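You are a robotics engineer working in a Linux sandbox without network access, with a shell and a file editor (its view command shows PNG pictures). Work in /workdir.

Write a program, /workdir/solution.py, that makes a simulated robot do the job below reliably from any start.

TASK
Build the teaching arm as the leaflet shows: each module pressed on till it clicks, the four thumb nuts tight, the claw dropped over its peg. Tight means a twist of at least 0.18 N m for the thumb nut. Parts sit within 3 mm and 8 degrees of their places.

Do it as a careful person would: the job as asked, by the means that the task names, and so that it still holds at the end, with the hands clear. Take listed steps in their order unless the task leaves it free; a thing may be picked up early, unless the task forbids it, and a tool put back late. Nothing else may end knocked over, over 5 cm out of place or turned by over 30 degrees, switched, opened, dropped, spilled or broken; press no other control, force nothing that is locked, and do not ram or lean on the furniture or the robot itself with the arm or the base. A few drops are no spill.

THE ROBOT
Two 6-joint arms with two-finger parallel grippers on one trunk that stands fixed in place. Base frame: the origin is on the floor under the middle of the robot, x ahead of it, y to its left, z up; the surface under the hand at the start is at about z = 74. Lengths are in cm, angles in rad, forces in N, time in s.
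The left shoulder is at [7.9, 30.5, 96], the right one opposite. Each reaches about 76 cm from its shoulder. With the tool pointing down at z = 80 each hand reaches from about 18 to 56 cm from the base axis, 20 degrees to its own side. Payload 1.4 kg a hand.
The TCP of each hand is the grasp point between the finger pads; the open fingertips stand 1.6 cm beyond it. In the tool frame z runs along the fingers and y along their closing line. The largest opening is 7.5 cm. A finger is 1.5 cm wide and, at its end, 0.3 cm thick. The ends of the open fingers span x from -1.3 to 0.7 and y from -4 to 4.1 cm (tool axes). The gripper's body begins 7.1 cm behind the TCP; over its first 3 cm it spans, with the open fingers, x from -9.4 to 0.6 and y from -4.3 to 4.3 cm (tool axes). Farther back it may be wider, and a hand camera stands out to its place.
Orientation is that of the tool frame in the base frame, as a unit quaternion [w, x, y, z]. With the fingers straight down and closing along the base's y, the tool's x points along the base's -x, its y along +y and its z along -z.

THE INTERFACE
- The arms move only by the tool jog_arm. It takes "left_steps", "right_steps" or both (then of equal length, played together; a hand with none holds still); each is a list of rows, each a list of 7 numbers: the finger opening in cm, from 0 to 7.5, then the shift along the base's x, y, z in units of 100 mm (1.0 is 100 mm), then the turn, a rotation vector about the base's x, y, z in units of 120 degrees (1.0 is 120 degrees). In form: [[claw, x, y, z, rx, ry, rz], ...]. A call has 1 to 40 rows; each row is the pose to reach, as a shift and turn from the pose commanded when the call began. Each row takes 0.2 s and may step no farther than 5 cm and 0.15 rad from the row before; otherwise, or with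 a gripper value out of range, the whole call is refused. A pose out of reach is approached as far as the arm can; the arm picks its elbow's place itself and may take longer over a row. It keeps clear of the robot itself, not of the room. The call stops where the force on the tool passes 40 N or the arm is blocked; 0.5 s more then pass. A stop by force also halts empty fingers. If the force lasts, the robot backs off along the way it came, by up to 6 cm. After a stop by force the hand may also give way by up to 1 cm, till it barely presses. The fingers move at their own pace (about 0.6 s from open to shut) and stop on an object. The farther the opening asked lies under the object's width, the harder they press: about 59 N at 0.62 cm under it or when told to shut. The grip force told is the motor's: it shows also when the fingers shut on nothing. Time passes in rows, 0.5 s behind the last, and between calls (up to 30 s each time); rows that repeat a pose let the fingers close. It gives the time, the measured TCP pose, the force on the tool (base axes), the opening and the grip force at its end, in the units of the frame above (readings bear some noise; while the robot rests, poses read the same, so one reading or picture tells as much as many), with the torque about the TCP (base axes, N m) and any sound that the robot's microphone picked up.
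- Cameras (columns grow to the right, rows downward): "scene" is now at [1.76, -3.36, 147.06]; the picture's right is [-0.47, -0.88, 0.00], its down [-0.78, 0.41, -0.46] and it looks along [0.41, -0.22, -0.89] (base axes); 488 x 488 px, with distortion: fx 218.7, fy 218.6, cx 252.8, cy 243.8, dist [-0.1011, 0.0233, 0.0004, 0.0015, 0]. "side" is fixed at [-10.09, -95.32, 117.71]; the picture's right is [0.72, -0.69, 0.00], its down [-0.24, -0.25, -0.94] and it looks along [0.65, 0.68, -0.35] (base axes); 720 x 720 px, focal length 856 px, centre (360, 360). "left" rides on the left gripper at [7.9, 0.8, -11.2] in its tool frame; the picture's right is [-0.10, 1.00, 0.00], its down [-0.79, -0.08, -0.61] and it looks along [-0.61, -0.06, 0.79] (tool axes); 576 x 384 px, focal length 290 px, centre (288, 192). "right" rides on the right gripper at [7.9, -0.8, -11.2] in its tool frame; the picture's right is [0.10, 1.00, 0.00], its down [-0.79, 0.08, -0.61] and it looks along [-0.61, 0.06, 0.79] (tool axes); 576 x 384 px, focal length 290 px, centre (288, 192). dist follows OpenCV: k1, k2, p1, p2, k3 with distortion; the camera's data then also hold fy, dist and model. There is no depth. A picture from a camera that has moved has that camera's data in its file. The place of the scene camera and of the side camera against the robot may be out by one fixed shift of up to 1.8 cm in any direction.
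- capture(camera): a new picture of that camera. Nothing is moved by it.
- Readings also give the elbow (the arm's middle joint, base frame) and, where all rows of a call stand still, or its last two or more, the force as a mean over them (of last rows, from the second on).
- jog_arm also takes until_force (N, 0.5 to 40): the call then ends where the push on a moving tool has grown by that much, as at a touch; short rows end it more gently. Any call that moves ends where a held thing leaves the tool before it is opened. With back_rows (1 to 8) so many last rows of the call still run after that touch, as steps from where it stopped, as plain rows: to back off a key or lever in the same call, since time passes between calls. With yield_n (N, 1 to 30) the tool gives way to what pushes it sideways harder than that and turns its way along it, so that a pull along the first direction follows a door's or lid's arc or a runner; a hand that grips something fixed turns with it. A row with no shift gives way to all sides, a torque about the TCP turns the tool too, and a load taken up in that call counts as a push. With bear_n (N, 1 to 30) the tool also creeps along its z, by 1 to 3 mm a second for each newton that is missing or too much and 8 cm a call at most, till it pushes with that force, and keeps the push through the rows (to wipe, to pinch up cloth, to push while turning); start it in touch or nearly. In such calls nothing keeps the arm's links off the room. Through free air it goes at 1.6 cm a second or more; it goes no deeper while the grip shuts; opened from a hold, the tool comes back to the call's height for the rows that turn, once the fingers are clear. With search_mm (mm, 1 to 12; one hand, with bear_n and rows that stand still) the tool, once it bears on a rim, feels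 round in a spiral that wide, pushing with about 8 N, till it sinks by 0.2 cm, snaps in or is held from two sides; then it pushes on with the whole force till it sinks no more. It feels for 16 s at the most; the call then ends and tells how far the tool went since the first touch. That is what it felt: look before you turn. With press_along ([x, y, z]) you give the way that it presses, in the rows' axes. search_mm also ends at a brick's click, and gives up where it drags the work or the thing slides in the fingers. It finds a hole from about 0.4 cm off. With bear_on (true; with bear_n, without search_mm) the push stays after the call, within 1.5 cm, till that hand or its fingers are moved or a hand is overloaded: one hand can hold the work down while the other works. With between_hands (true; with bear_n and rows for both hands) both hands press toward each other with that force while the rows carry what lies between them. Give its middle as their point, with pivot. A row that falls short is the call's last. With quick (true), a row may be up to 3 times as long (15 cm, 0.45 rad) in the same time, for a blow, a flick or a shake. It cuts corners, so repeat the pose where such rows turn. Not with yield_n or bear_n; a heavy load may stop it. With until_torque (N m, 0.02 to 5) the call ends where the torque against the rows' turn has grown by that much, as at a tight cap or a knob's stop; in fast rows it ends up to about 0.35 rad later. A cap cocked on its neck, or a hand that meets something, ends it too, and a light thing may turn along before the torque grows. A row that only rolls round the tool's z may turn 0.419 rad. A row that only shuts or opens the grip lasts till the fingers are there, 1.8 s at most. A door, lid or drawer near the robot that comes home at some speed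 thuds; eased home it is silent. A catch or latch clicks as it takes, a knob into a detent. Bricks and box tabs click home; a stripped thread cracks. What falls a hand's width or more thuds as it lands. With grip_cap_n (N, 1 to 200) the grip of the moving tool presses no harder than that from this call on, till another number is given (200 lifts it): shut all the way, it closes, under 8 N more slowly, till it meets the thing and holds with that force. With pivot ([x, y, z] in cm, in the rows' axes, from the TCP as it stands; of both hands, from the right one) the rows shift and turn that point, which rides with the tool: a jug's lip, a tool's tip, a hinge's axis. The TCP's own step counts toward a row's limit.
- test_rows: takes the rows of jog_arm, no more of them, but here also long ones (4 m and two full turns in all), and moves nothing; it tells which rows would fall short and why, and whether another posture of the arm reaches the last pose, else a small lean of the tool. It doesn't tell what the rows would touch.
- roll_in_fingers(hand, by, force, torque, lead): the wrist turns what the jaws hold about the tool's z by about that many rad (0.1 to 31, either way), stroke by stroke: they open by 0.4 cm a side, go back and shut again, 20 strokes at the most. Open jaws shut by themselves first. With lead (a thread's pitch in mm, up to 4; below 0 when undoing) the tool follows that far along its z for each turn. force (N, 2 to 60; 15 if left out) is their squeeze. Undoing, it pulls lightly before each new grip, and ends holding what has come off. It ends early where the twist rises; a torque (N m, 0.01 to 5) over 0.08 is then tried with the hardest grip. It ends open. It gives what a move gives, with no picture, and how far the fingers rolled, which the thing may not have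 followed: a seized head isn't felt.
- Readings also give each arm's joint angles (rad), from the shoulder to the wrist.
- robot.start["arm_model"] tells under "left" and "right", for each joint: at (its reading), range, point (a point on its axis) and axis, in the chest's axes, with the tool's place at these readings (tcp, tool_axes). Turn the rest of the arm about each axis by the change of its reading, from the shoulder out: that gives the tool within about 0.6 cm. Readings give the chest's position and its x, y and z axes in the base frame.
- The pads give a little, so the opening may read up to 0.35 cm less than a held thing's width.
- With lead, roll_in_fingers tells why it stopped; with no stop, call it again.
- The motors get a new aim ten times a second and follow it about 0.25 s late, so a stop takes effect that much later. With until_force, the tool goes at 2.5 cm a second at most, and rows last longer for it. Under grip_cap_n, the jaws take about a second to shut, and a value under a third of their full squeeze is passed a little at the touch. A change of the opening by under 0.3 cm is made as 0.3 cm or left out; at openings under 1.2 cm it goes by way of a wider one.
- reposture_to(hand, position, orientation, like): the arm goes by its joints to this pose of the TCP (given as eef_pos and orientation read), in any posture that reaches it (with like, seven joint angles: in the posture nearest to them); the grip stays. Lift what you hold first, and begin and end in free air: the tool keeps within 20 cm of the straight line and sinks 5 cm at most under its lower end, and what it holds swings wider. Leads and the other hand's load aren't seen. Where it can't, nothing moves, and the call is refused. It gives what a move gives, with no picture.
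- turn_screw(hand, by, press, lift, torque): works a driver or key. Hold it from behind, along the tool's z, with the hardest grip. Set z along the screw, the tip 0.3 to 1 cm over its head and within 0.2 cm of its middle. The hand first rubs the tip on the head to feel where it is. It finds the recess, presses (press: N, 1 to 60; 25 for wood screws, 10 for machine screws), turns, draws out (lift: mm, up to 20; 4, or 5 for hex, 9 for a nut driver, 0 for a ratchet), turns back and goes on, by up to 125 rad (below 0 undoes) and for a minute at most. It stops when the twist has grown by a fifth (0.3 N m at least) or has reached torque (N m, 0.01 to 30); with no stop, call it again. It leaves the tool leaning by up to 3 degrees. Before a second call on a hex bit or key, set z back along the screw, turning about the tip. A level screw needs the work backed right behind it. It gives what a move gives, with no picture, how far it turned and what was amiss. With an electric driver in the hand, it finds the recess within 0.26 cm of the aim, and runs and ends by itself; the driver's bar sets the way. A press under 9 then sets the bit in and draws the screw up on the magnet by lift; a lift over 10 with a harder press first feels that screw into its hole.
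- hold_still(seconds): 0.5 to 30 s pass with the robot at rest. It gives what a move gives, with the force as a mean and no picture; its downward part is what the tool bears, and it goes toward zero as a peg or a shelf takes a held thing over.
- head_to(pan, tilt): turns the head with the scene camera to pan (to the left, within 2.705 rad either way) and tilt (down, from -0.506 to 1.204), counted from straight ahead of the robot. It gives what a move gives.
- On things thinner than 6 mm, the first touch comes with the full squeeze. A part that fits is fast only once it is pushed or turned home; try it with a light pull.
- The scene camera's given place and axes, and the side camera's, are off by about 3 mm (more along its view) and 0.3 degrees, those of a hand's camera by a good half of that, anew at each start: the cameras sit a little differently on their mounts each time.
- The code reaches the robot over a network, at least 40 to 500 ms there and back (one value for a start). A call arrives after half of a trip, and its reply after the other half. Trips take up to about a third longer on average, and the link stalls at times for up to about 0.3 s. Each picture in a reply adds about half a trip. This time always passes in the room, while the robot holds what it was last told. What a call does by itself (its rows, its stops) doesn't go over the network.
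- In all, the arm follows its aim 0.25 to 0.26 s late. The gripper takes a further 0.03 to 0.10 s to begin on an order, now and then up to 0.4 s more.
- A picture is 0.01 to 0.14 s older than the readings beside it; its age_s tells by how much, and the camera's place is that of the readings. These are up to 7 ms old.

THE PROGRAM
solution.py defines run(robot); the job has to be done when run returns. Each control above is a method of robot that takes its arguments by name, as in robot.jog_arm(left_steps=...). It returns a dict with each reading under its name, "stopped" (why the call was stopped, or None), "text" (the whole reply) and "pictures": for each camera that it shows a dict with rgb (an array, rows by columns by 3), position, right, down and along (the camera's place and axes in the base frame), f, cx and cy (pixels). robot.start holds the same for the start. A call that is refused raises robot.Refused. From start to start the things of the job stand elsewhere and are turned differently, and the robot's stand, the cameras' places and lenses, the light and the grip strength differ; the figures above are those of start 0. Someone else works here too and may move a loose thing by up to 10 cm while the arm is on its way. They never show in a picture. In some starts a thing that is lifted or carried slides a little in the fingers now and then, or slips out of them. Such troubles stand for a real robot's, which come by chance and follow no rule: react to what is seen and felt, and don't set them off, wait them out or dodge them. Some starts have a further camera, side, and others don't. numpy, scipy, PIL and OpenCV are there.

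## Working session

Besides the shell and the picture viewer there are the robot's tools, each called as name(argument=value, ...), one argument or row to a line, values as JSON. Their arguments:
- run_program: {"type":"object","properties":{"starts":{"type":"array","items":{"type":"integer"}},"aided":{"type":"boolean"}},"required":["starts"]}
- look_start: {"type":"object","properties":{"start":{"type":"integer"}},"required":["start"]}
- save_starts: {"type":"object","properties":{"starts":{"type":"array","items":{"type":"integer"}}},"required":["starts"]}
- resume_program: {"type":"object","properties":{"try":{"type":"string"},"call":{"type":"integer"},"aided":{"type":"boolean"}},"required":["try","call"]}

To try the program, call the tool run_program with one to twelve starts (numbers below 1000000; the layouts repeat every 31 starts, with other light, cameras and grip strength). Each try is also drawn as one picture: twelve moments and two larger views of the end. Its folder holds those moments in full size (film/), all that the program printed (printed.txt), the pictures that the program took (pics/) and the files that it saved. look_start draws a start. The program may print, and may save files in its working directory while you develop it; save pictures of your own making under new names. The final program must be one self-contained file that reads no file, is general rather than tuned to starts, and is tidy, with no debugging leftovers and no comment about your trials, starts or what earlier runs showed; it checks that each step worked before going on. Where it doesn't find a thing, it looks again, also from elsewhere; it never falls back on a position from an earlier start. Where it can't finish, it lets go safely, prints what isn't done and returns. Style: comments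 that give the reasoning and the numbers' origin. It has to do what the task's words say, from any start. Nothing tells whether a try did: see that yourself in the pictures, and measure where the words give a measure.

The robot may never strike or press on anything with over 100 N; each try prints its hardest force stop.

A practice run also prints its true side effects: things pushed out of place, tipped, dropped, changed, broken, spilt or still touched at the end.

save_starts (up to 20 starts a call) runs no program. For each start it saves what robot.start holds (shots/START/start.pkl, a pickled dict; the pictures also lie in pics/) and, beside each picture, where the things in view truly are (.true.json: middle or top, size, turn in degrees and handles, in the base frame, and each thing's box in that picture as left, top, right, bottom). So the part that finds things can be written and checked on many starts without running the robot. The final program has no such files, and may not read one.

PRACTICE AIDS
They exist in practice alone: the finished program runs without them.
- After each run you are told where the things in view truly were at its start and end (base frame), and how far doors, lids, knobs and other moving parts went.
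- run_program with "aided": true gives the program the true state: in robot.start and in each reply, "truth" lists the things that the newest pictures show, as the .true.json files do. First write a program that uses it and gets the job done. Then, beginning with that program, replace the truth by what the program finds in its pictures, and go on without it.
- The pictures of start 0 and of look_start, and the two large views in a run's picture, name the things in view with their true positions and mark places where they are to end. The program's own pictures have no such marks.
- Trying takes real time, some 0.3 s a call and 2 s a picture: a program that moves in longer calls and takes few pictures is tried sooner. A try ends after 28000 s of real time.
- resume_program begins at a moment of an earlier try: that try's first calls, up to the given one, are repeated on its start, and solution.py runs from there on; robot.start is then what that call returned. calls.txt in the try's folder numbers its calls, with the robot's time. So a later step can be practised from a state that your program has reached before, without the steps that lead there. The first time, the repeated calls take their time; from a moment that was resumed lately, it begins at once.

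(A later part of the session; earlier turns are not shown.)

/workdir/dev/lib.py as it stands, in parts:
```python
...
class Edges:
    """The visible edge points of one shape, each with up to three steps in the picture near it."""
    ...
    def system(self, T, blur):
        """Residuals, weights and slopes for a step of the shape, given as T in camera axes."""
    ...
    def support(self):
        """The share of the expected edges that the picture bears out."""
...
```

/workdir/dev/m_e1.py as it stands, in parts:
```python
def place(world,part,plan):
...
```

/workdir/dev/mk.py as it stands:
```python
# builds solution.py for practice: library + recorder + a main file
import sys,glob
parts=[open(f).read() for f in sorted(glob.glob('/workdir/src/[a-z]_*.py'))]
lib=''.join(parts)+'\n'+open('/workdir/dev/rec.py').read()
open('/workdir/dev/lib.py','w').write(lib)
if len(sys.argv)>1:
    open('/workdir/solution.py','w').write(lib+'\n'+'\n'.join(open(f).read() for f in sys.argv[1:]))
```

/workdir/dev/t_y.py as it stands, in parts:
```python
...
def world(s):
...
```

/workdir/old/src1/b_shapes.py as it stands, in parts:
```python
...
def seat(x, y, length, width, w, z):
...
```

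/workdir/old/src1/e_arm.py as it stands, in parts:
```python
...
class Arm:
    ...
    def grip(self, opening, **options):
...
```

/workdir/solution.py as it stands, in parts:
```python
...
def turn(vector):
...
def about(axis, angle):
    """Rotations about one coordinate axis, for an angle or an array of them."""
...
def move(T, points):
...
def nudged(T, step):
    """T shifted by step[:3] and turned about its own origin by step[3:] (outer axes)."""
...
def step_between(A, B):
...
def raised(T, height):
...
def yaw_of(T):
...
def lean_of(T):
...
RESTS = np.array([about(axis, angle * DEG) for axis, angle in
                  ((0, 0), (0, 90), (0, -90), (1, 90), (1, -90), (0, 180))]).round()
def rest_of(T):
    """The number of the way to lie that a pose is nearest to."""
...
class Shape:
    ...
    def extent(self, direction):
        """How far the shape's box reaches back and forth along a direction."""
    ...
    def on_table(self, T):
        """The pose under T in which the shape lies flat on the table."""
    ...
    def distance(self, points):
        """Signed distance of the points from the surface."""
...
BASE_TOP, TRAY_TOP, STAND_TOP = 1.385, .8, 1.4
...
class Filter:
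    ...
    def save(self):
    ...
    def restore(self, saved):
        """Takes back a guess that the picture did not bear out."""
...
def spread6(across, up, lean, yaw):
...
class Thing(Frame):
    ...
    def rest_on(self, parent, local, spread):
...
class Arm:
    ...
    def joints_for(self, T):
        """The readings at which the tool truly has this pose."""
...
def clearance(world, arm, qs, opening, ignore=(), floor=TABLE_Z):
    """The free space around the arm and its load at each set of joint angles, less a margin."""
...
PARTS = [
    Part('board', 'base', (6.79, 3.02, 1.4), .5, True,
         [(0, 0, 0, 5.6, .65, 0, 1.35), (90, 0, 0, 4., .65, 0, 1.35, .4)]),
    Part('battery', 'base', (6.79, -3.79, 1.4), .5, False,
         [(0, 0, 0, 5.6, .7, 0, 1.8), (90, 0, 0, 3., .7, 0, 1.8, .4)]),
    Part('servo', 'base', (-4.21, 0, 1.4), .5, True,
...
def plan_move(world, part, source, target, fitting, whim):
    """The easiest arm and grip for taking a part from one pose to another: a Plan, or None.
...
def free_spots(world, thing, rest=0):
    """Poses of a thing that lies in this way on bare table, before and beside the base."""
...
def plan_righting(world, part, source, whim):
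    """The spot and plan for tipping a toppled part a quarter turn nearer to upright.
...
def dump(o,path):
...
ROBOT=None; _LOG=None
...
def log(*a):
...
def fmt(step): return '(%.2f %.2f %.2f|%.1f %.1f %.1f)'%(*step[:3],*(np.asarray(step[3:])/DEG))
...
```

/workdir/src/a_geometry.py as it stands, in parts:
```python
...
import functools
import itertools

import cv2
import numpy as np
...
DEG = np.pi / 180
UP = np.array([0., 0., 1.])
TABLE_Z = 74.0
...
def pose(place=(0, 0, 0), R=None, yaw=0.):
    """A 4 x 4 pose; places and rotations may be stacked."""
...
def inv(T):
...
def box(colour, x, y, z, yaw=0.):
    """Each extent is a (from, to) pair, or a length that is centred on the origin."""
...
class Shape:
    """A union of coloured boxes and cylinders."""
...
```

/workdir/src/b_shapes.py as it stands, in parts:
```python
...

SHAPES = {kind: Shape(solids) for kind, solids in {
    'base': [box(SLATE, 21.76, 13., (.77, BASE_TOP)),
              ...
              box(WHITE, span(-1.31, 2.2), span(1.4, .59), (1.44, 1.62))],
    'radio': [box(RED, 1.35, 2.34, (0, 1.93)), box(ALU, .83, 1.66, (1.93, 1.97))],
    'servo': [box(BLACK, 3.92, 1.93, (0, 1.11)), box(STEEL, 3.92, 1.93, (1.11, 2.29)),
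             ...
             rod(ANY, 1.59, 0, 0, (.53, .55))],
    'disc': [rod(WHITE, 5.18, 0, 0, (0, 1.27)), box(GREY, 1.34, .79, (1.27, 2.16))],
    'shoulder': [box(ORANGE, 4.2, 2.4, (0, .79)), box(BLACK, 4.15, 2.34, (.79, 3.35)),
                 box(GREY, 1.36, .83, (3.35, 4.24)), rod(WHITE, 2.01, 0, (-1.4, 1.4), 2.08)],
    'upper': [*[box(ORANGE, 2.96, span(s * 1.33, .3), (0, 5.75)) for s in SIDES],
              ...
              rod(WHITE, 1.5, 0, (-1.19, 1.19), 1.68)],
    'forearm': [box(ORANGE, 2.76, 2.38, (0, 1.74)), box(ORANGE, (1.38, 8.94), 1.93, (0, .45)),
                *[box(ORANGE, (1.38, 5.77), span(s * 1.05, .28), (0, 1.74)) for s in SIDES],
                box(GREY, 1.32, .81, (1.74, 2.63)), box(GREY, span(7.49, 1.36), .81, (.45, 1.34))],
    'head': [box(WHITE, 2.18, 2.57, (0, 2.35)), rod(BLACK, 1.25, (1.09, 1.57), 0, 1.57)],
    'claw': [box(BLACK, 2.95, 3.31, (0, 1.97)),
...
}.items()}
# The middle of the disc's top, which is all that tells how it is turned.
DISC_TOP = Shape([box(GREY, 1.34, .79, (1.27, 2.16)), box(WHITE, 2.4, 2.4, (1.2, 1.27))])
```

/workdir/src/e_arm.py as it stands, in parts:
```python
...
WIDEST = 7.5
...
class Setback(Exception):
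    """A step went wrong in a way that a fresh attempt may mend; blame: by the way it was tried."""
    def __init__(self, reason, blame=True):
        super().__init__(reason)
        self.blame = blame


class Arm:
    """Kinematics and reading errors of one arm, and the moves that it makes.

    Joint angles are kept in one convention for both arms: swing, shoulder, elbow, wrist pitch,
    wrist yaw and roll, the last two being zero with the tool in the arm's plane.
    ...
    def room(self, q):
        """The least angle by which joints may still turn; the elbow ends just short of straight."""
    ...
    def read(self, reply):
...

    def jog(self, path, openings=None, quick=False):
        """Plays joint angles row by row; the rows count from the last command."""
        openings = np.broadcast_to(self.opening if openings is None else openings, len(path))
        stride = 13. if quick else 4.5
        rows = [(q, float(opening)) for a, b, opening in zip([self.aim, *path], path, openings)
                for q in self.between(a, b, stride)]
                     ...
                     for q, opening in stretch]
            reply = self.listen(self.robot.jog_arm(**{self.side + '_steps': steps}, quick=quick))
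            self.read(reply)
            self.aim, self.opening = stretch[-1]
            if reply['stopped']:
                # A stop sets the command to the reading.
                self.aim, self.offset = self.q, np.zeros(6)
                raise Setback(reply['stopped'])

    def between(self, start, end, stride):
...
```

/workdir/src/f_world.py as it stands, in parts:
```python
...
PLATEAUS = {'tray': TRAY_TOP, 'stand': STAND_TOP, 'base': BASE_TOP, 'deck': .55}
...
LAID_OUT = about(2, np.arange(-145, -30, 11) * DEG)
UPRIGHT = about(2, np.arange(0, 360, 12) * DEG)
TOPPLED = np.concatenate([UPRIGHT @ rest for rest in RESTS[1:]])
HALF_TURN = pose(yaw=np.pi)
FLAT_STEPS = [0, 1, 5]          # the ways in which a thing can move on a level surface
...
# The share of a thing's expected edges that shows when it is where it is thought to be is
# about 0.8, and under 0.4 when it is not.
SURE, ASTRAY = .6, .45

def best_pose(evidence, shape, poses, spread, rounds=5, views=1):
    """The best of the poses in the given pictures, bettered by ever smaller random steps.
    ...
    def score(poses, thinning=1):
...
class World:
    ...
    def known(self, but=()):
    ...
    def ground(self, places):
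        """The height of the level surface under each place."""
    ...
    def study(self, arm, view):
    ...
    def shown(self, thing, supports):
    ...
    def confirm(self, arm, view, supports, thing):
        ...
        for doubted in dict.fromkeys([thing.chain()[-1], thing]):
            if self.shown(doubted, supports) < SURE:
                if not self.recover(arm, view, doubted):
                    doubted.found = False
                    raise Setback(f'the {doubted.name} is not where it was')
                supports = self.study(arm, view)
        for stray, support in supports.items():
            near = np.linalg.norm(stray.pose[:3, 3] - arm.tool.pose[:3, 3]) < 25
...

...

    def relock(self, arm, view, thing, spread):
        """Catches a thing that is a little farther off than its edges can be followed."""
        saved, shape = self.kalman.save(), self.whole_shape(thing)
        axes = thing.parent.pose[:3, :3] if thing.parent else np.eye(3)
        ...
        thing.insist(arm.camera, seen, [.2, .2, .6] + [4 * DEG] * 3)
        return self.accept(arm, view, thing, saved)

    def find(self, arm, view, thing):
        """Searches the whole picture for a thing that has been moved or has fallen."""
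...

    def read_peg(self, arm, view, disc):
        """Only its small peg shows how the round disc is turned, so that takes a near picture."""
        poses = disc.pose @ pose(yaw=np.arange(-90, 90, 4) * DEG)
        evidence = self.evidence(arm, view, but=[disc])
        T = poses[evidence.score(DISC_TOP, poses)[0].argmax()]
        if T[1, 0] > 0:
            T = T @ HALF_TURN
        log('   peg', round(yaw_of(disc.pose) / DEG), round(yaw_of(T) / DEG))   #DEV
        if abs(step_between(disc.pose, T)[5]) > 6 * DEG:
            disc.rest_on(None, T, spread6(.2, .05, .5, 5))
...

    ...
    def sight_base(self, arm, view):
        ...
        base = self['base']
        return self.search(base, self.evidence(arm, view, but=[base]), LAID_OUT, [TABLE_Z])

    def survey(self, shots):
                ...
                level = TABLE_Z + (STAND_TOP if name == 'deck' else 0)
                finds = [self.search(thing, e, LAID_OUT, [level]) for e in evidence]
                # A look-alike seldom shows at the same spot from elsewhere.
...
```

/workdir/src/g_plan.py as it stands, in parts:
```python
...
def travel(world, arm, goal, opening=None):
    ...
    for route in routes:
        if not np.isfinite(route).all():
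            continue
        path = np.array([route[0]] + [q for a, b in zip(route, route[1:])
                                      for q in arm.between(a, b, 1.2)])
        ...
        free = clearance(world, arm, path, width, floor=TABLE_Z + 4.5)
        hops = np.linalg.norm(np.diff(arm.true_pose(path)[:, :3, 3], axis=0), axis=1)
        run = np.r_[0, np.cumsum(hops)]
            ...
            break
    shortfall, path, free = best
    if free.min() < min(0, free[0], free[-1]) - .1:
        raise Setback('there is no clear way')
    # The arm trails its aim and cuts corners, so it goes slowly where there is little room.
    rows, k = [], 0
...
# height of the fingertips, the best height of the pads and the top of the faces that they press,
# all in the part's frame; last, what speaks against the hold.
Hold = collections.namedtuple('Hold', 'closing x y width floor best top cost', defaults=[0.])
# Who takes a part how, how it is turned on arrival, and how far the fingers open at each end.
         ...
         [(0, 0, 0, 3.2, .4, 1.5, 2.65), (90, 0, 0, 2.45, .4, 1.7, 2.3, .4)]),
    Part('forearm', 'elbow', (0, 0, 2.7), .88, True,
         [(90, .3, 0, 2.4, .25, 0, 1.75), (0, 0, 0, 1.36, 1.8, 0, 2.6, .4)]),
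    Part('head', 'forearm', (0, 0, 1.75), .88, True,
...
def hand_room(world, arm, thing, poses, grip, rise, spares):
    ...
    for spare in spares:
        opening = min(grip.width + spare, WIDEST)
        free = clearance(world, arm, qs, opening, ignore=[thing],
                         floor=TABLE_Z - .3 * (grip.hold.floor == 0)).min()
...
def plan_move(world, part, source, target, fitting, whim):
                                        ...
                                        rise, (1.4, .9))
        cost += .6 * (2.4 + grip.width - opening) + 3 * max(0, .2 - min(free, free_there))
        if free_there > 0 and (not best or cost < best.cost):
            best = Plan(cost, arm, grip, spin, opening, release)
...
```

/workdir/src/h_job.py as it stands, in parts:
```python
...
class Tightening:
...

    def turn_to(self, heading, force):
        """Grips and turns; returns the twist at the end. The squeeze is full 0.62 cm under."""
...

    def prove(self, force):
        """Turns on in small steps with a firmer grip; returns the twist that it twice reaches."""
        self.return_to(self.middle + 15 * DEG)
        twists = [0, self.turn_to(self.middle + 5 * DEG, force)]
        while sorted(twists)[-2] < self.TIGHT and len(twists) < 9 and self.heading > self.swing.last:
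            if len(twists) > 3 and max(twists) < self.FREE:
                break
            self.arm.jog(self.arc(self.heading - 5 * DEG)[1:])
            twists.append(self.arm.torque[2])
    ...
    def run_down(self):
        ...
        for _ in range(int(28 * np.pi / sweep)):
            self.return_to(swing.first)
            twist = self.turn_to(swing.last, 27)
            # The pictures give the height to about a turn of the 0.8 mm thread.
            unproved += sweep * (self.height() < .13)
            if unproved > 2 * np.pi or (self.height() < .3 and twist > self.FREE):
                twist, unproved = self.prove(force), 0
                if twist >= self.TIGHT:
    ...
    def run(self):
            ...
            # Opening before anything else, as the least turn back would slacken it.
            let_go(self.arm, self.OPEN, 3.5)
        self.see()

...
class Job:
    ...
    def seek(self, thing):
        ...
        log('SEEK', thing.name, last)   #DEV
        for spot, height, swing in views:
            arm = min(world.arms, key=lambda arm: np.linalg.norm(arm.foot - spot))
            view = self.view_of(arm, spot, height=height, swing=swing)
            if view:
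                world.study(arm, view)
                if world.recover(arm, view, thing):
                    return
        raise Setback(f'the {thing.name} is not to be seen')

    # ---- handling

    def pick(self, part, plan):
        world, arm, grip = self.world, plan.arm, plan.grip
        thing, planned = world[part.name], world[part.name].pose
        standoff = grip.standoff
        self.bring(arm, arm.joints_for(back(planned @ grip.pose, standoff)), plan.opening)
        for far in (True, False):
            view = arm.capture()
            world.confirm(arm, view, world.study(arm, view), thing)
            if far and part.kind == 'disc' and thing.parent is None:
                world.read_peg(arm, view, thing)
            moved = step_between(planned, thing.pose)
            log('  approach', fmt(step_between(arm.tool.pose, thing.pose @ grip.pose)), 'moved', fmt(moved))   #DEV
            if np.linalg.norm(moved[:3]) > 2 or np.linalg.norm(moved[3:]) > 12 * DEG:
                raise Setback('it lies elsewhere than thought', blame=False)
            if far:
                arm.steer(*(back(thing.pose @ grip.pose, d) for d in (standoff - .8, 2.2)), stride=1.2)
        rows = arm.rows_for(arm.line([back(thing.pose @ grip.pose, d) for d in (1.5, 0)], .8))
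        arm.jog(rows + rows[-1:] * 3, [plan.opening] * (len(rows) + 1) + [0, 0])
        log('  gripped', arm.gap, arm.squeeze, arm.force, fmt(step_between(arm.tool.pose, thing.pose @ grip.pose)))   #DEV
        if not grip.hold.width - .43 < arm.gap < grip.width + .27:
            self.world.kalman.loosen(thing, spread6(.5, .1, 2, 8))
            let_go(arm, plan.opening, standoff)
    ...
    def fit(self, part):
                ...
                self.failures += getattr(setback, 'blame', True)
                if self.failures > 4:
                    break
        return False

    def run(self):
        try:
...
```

```bash
cd /workdir; cp -r src old/src_026; python - <<'E'
import re
def sub(f,a,b,n=1):
    s=open('src/'+f).read(); assert s.count(a)>=1,(f,a[:60]); assert n!=1 or s.count(a)==1,(f,a[:60],s.count(a)); open('src/'+f,'w').write(s.replace(a,b))
sub('a_geometry.py','import itertools\n','import itertools\nimport re\n')
# ---- arm
sub('e_arm.py','''        self.blame = blame

''','''        self.blame = blame


class Stopped(Setback):
    """The robot ended a move early."""

''')
sub('e_arm.py','''    def jog(self, path, openings=None, quick=False):
        """Plays joint angles row by row; the rows count from the last command."""
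        openings = np.broadcast_to(self.opening if openings is None else openings, len(path))
        stride = 13. if quick else 4.5
''','''    def jog(self, path, openings=None, **manner):
        """Plays joint angles row by row; the rows count from the last command."""
        openings = np.broadcast_to(self.opening if openings is None else openings, len(path))
        path = np.clip(path, self.limits[0] + .02, self.limits[1] - .02)
        stride = 13. if manner.get('quick') else 4.5
''')
sub('e_arm.py','''steps}, quick=quick))
            self.read(reply)
            self.aim, self.opening = stretch[-1]
            if reply['stopped']:
                # A stop sets the command to the reading.
                self.aim, self.offset = self.q, np.zeros(6)
                raise Setback(reply['stopped'])
''','''steps}, **manner))
            self.read(reply)
            self.aim, self.opening = stretch[-1]
            # A row that falls short ends the call as a stop does, with the command at the reading.
            stop = reply['stopped'] or re.search('out of reach.*|$', reply['text'])[0]
            if stop:
                row = int(re.search(r'row (\\d+)|$', stop)[1] or len(stretch))
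                self.aim, self.offset, self.opening = self.q, np.zeros(6), stretch[row - 1][1]
                raise Stopped(stop)
''')
# ---- travel
sub('g_plan.py','''        if not np.isfinite(route).all():
            continue
''','''        if not (arm.room(np.array(route)) >= min(0, *arm.room(np.array([arm.q, goal])))).all():
            continue
''')
sub('g_plan.py','''        hops = np''','''        if free.min() < min(0, free[0], free[-1]) - .1:
            continue
        hops = np''')
sub('g_plan.py','''    shortfall, path, free = best
    if free.min() < min(0, free[0], free[-1]) - .1:
        raise Setback('there is no clear way')
''','''    if best is None:
        raise Setback('there is no clear way')
    _, path, free = best
''')
# ---- forearm's peg
sub('g_plan.py','''# all in the part's frame; last, what speaks against the hold.
Hold = collections.namedtuple('Hold', 'closing x y width floor best top cost', defaults=[0.])''',
'''# all in the part's frame; last, what speaks against the hold and how much wider the fingers open.
Hold = collections.namedtuple('Hold', 'closing x y width floor best top cost spare',
                              defaults=[0., 2.4])''')
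sub('g_plan.py','''    Part('forearm', 'elbow', (0, 0, 2.7), .88, True,
         [(90, .3, 0, 2.4, .25, 0, 1.75), (0, 0, 0, 1.36, 1.8, 0, 2.6, .4)]),''',
'''    # For its peg the fingers open less than the block under it is long, so they can't catch that.
    Part('forearm', 'elbow', (0, 0, 2.7), .88, True,
         [(90, .3, 0, 2.4, .25, 0, 1.75), (0, 0, 0, 1.36, 1.85, 0, 2.6, .4, 1.1)]),''')
sub('g_plan.py','''        opening = min(grip.width + spare, WIDEST)
''','''        opening = min(grip.width + min(spare, grip.hold.spare), WIDEST)
''')
sub('g_plan.py','''        cost += .6 * (2.4 + grip.width - opening) + 3 * max(0, .2 - min(free, free_there))
''','''        cost += .6 * (grip.width + grip.hold.spare - opening)
        cost += 3 * max(0, .2 - min(free, free_there))
''')
# ---- shapes
sub('b_shapes.py','''SHAPES = {kind''','''# A socket shows as a dark patch; it tells whether a fallen part lies upside down.
SOCKET = box(BLACK, 1.4, .9, (-.03, 0))
SHAPES = {kind''')
sub('b_shapes.py','''box(ALU, .83, 1.66, (1.93, 1.97))],''','''box(ALU, .83, 1.66, (1.93, 1.97)),
              box(BLACK, .5, 1.6, (-.03, 0))],''')
sub('b_shapes.py','''box(GREY, 1.34, .79, (1.27, 2.16))],
    'shoulder': [box(ORANGE, 4.2, 2.4, (0, .79)), box(BLACK, 4.15, 2.34, (.79, 3.35)),
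''','''box(GREY, 1.34, .79, (1.27, 2.16)),
             box(BLACK, 1.05, .65, (-.03, 0))],
    'shoulder': [box(ORANGE, 4.2, 2.4, (0, .79)), box(BLACK, 4.15, 2.34, (.79, 3.35)), SOCKET,
''')
sub('b_shapes.py','''box(ORANGE, (1.38, 8.94), 1.93, (0, .45)),
''','''box(ORANGE, (1.38, 8.94), 1.93, (0, .45)), SOCKET,
''')
sub('b_shapes.py','''(1.09, 1.57), 0, 1.57)],''','''(1.09, 1.57), 0, 1.57), SOCKET],''')
sub('b_shapes.py','''# The middle of the disc's top, which is all that tells how it is turned.
DISC_TOP = Shape([box(GREY, 1.34, .79, (1.27, 2.16)), box(WHITE, 2.4, 2.4, (1.2, 1.27))])
''','''DISC_BODY, DISC_PEG = (Shape([solid]) for solid in SHAPES['disc'].solids[:2])
''')
sub('f_world.py','''        poses = disc.pose @ pose(yaw=np.arange(-90, 90, 4) * DEG)
        evidence = self.evidence(arm, view, but=[disc])
        T = poses[evidence.score(DISC_TOP, poses)[0].argmax()]
''','''        to_camera = inv(arm.camera.pose)
        poses, fits = disc.pose @ pose(yaw=np.arange(-90, 90, 4) * DEG), []
        for T in to_camera @ poses:
            edges = Edges(view, [(DISC_PEG, T), (DISC_BODY, T)], 0, to_camera @ pose(UP * TABLE_Z), 3)
            if edges.count:
                edges.system(T, .7)
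            fits.append(edges.support() if edges.count else 0)
        T = poses[np.argmax(np.roll(fits, -1) + 2 * np.array(fits) + np.roll(fits, 1))]
''')
sub('f_world.py','''[5]) > 6 * DEG:''','''[5]) > 4.5 * DEG:''')
E
grep -n "def search" -A22 src/f_world.py | head -5
```

```text
156:    def search(self, thing, evidence, turns, levels):
157-        """Where the thing shows best when lying on one of the levels, and how convincingly."""
158-        shape = self.whole_shape(thing)
159-        cell = .3 + .06 * shape.radius
160-        poses, spots_at = [], {}
```

```bash
cd /workdir; cat > dev/ed.py <<'E'
def sub(f,a,b):
    p='/workdir/src/'+f; s=open(p).read(); assert s.count(a)==1,(f,a[:70],s.count(a)); open(p,'w').write(s.replace(a,b))
def cut(f,a,z,b):
    """replace from the start of a up to (not including) z"""
    p='/workdir/src/'+f; s=open(p).read(); assert s.count(a)==1,(f,a[:70],s.count(a)); i=s.index(a); j=s.index(z,i+len(a)); open(p,'w').write(s[:i]+b+s[j:])
E
cd dev; python - <<'E'
from ed import *
F='f_world.py'
sub(F,'''# about 0.8, and under 0.4 when it is not.
SURE, ASTRAY = .6, .45''','''# about 0.8, and under 0.4 when it is not.
SURE, LIKELY, ASTRAY = .6, .5, .45''')
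sub(F,'''            if self.shown(doubted, supports) < SURE:
                if not self.recover(arm, view, doubted):
                    doubted.found = False
                    raise Setback(f'the {doubted.name} is not where it was')
                supports = self.study(arm, view)
''','''            if self.shown(doubted, supports) >= SURE:
                continue
            if self.relock(arm, view, doubted) or self.find(arm, view, doubted):
                supports = self.study(arm, view)
            elif self.shown(doubted, supports) < LIKELY:
                doubted.found = False
                raise Setback(f'the {doubted.name} is not where it was')
''')
cut(F,'''    def search(self''','''    def relock(''','''    def search(self, thing, evidence, turns, levels, near=None):
        """Where the thing shows best in the pictures, lying on one of the levels; and how well."""
        shape = self.whole_shape(thing)
        cell = .3 + .06 * shape.radius
        poses, spots_at = [], {}
        for R, level in itertools.product(turns, levels):
            height = round(level + np.ptp(shape.extent(R[2])) / 2, 2)
            if (level, height) not in spots_at:
                spots = np.vstack([e.spots(shape, height) for e in evidence])[:, :2]
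                spots = cell * np.unique((spots / cell).round(), axis=0)
                spots = np.c_[spots, np.full(len(spots), height)]
                keep = self.may_lie_at(spots)
                if near is not None:
                    keep &= np.linalg.norm((spots - near)[:, :2], axis=1) < 2.5
                if thing.name not in PLATEAUS:
                    keep &= abs(self.ground(spots) - level) < .1
                spots_at[level, height] = spots[keep]
            poses.append(pose(spots_at[level, height] - R @ shape.middle, R))
        poses = np.concatenate(poses)
        if not len(poses):
            return 0, None
        return best_pose(evidence, shape, poses, np.diag(spread6(.6 * cell, 0, 0, 6))[FLAT_STEPS])

''')
sub(F,'''    def relock(self, arm, view, thing, spread):
        """Catches a thing that is a little farther off than its edges can be followed."""
''','''    def relock(self, arm, view, thing, spread=None):
        """Catches a thing that is a little farther off than its edges can be followed."""
        spread = spread6(1, .3 if thing.parent else 0, 0, 8) if spread is None else spread
''')
sub(F,'''        return self.accept(arm, view, thing, saved)

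''','''        return self.accept(arm, view, thing, saved, SURE)

''')
cut(F,'''    def find(self''','''    def read_peg(''','''    def find(self, arm, view, thing, rests=(0,), least=SURE, close_ups=()):
        """Searches the picture for a thing that has been moved and lies in one of these ways.

        Given the evidence of close-ups, it searches these, and only around the thing's last place.
        """
        saved, last = self.kalman.save(), thing.pose
        thing.found = False
        shape, evidence = self.whole_shape(thing), close_ups or [self.evidence(arm, view)]
        near = move(last, shape.middle) if close_ups else None
        levels = [TABLE_Z] + [t.pose[2, 3] + PLATEAUS[t.name] for t in self.known()
                              if t.name in PLATEAUS and thing.name not in ('base', 'tray')]
        if thing.name == 'deck':
            levels = [TABLE_Z, TABLE_Z + STAND_TOP]
        finds = []
        for rest in rests:
            merit, T = self.search(thing, evidence, ALL_ROUND @ RESTS[rest], levels, near)
            if merit > .2:
                # Most parts look the same after half a turn: take the lesser turn then.
                pair = np.array([T, T @ pose(shape.middle) @ HALF_TURN @ pose(-shape.middle)])
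                gains = sum(e.score(shape, pair)[0] for e in evidence)
                lesser = (pair[:, :3, :3] * last[:3, :3]).sum((1, 2)).argmax()
                # Where two ways to lie look alike, upright is the likelier.
                finds.append((gains[0] * (.96 if rest else 1),
                              pair[lesser if gains[1] > .93 * gains[0] else 0]))
        log('   find', thing.name, [(rest_of(T), round(float(g), 1)) for g, T in finds])   #DEV
        for _, T in sorted(finds, key=lambda find: -find[0])[:2]:
            level = lean_of(T) < .1 and thing.name != 'deck'
            thing.rest_on(None, T, spread6(1, .05, .5, 6) if level else spread6(1, .4, 5, 6))
            if self.accept(arm, view, thing, saved, least):
                return True
        self.kalman.restore(saved)
        return False

    def accept(self, arm, view, thing, saved, least):
        """Keeps a guess at a thing's place if the picture's edges bear it out."""
        support = self.shown(thing, self.study(arm, view))
        log('   guess', thing.name, round(float(support), 2), thing.pose[:3, 3], rest_of(thing.pose), round(yaw_of(thing.pose) / DEG))   #DEV
        if support < least:
            self.kalman.restore(saved)
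        return support >= least

''')
sub(F,'''UPRIGHT = about(2, np.arange(0, 360, 12) * DEG)
TOPPLED = np.concatenate([UPRIGHT @ rest for rest in RESTS[1:]])
''','''ALL_ROUND = about(2, np.arange(0, 360, 12) * DEG)
''')
sub(F,'''self.search(base, self.evidence(arm, view, but=[base]), LAID_OUT''','''self.search(base, [self.evidence(arm, view, but=[base])], LAID_OUT''')
sub(F,'''self.search(thing, e, LAID_OUT''','''self.search(thing, [e], LAID_OUT''')
H='h_job.py'
cut(H,'''        for spot, height, swing in views:''','''    # ---- handling''','''        for spot, height, swing in views:
            shot = self.look_at(spot, height=height, swing=swing)
            if not shot:
                continue
            if thing.name in PLATEAUS:
                found = world.relock(*shot, thing) or world.find(*shot, thing)
            else:
                found = world.relock(*shot, thing) or world.find(*shot, thing, range(6), ASTRAY)
                found = found and (thing.parent or self.examine(thing))
            if found:
                return
        raise Setback(f'the {thing.name} is not to be seen')

    def look_at(self, spot, **how):
        """The nearer arm and its picture of a spot, or None."""
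        arm = min(self.world.arms, key=lambda arm: np.linalg.norm(arm.foot - spot))
        view = self.view_of(arm, spot, **how)
        if view:
            self.world.study(arm, view)
        return view and (arm, view)

    def examine(self, thing):
        """Takes close-ups from three sides, as one picture doesn't tell how a fallen part lies."""
        spot, close_ups, latest = move(thing.pose, thing.shape.middle), [], None
        thing.found = False
        for swing in (-.8, .8, 0):
            shot = self.look_at(spot, height=12, swing=swing)
            if shot:
                close_ups, latest = close_ups + [self.world.evidence(*shot)], shot
        return latest and self.world.find(*latest, thing, range(6), LIKELY, close_ups)

''')
sub(H,'''                if self.failures > 4:
                    break
''','''                if self.failures > 4:
                    break
                # Repeated trouble may mean that it doesn't lie the way it seems to.
                thing.found &= self.failures < 2 or thing.parent is not None
''')
# ---- tightening
cut(H,'''    def turn_to(self''','''    def prove(''','''    def turn_to(self, heading, force, **manner):
        """Grips and turns; returns the twist at the end. The squeeze is full 0.62 cm under."""
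        arm, rows = self.arm, self.arc(heading)
        opening = self.WIDTH - .62 * force / self.squeeze
        arm.jog(rows[:1] + rows + rows[-1:], [self.OPEN] + [opening] * (len(rows) + 1), quick=True,
                **manner)
        log('  turned', 'tq', arm.torque, 'grip', arm.squeeze, arm.gap, 'F', arm.force, 'off', fmt(step_between(self.at(self.heading), arm.tool.pose)))   #DEV
        return arm.torque[2]

    def stroke(self):
        """One long turn with a light grip; returns whether the nut may have come to its seat.

        Pads that slip on it for long would walk off it, so a rising twist ends the turn.
        """
        arm, low = self.arm, self.height() < .3
        self.return_to(self.swing.first)
        try:
            twist = self.turn_to(self.swing.last, 27, **({'until_torque': .12} if low else {}))
        except Stopped:
            turned = yaw_of(arm.tool.pose @ inv(self.at(self.middle)))
            log('  stopped at', round(turned / DEG), 'tq', arm.torque, 'grip', arm.squeeze, arm.gap, 'F', arm.force)   #DEV
            self.heading = self.middle + turned
            return True
        return arm.squeeze < 7 or low and twist > self.FREE

''')
sub(H,'''        twists = [0, self.turn_to(self.middle + 5 * DEG, force)]
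''','''        twists = [0, self.turn_to(self.middle + 5 * DEG, force)]
        if self.arm.squeeze < force / 4:
            self.nut.found = False
            raise Setback('the fingers have missed it')
''')
cut(H,'''            self.return_to(swing.first)
            twist = self.turn_to(swing.last, 27)''','''                twist, unproved =''','''            # The pictures give the height to about a turn of the 0.8 mm thread.
            unproved += sweep * (self.height() < .13)
            if self.stroke() or unproved > 2 * np.pi:
''')
sub(H,'''            let_go(self.arm, self.OPEN, 3.5)
''','''            self.arm.opening = self.OPEN
            let_go(self.arm, self.OPEN, 3.5)
''')
E
grep -n "recover\|UPRIGHT\|TOPPLED\|DISC_TOP" ../src/*.py
cat > m_mix.py <<'E'
def drop_test(job,names,seed):
    job.survey(); world=job.world; rng=np.random.default_rng(seed)
    for name in names:
        part=[p for p in PARTS if p.name==name][0]; thing=world[name]; job.failures=0
        try:
            while not thing.known: job.seek(thing)
            plan=None
            for _ in range(60):
                spots=free_spots(world,thing,0); spots=spots[(abs(spots[:,0,3]-41)<6)]
                room=np.min([t.shape.distance(move(inv(t.pose),spots[:,:3,3]+UP)) for t in world.known(but=[thing])],0)
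                spots=spots[room>np.percentile(room,60)]; spot=spots[rng.integers(len(spots))]
                plan=plan_move(world,part,thing.pose,spot,False,job.whim)
                if plan: break
            if not plan: continue
            job.pick(part,plan); arm=plan.arm; job.lift(arm,3.5)
            for _ in range(50):
                T=raised(spot,rng.uniform(5,12))@plan.spin@inv(thing.local); T=nudged(T,np.r_[0,0,0,rng.normal(size=2)*.35,0]); q=arm.joints_for(T)
                if arm.room(q)>.15 and clearance(world,arm,q,arm.gap)[0]>2: break
            job.bring(arm,q); was=thing.pose
            log('##### drop',name,was[:3,3],'lean',round(lean_of(was)/DEG))
            arm.jog([arm.aim]*4,min(7.5,arm.gap+3)); arm.gap=0
            thing.rest_on(None, thing.shape.on_table(thing.pose), spread6(1, .05, .5, 6)); arm.held,thing.found=None,False; arm.gap=arm.opening
            dump(job,f'j{ROBOT.n}_drop{name[:3]+name[-1]}.pkl')
            job.seek(thing); log('##### found',name,rest_of(thing.pose),thing.pose[:3,3])
            for _ in range(4):
                if rest_of(thing.pose):
                    spot,plan=plan_righting(world,part,thing.pose,job.whim); log('===== righting',name,rest_of(thing.pose),rest_of(spot),round(plan.grip.tilt/DEG))
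                    job.relay(part,spot,plan)
            log('##### done',name,rest_of(thing.pose))
        except Setback as e:
            log('##### SETBACK',name,e,'|',' '.join(f'{f.name}:{f.lineno}' for f in traceback.extract_tb(e.__traceback__)))
            try: job.free_hands()
            except Setback as e: log('##### SETBACK2',e)
    job.done=PARTS; job.finish()
@guarded
def run(robot):
    n=int(os.getcwd().split('_start')[-1]); job=Job(robot)
    if n<1000: job.run()
    else: drop_test(job,[['head','servo','spacer 1','radio','nut 1','claw'],['upper','elbow','nut 3','shoulder','disc','head'],['spacer 2','battery','board','forearm','elbow','radio']][n%3],n)
E
python mk.py m_mix.py; python names.py ../solution.py; python -c "
for n in range(1000,1070):
    if n%31 in (0,11,3,10,13,18,19,22,24,29): print((n,n%31,n%3),end=' ')"
```

```text
unused ['blame', 'io', 'merit', 'persistent_id', 'persistent_load', 'spread', 'undump']
unknown attrs ['Pickler', 'Unpickler', '__traceback__', '_getframe', 'cache', 'closing', 'co_name', 'equations', 'extract_tb', 'f_code', 'flush', 'format_exc', 'getcwd', 'groupby', 'integers', 'jog_arm', 'lineno', 'makedirs', 'namedtuple', 'process_time', 'product', 'release', 'spare', 'spin', 'top', 'x', 'y']
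(1002, 10, 0) (1003, 11, 1) (1005, 13, 0) (1010, 18, 2) (1011, 19, 0) (1014, 22, 0) (1016, 24, 2) (1021, 29, 1) (1023, 0, 0) (1026, 3, 0) (1033, 10, 1) (1034, 11, 2) (1036, 13, 1) (1041, 18, 0) (1042, 19, 1) (1045, 22, 1) (1047, 24, 0) (1052, 29, 2) (1054, 0, 1) (1057, 3, 1) (1064, 10, 2) (1065, 11, 0) (1067, 13, 2) 
```

```bash
cd /workdir/dev; sed -i 's/    if n<1000: job.run()/    if n<1000:\n        del PARTS[11:]; job.run()/' m_mix.py; python mk.py m_mix.py; tail -8 ../solution.py | cut -c1-120
```

```text
            except Setback as e: log('##### SETBACK2',e)
    job.done=PARTS; job.finish()
@guarded
def run(robot):
    n=int(os.getcwd().split('_start')[-1]); job=Job(robot)
    if n<1000:
        del PARTS[11:]; job.run()
    else: drop_test(job,[['head','servo','spacer 1','radio','nut 1','claw'],['upper','elbow','nut 3','shoulder','disc','
```

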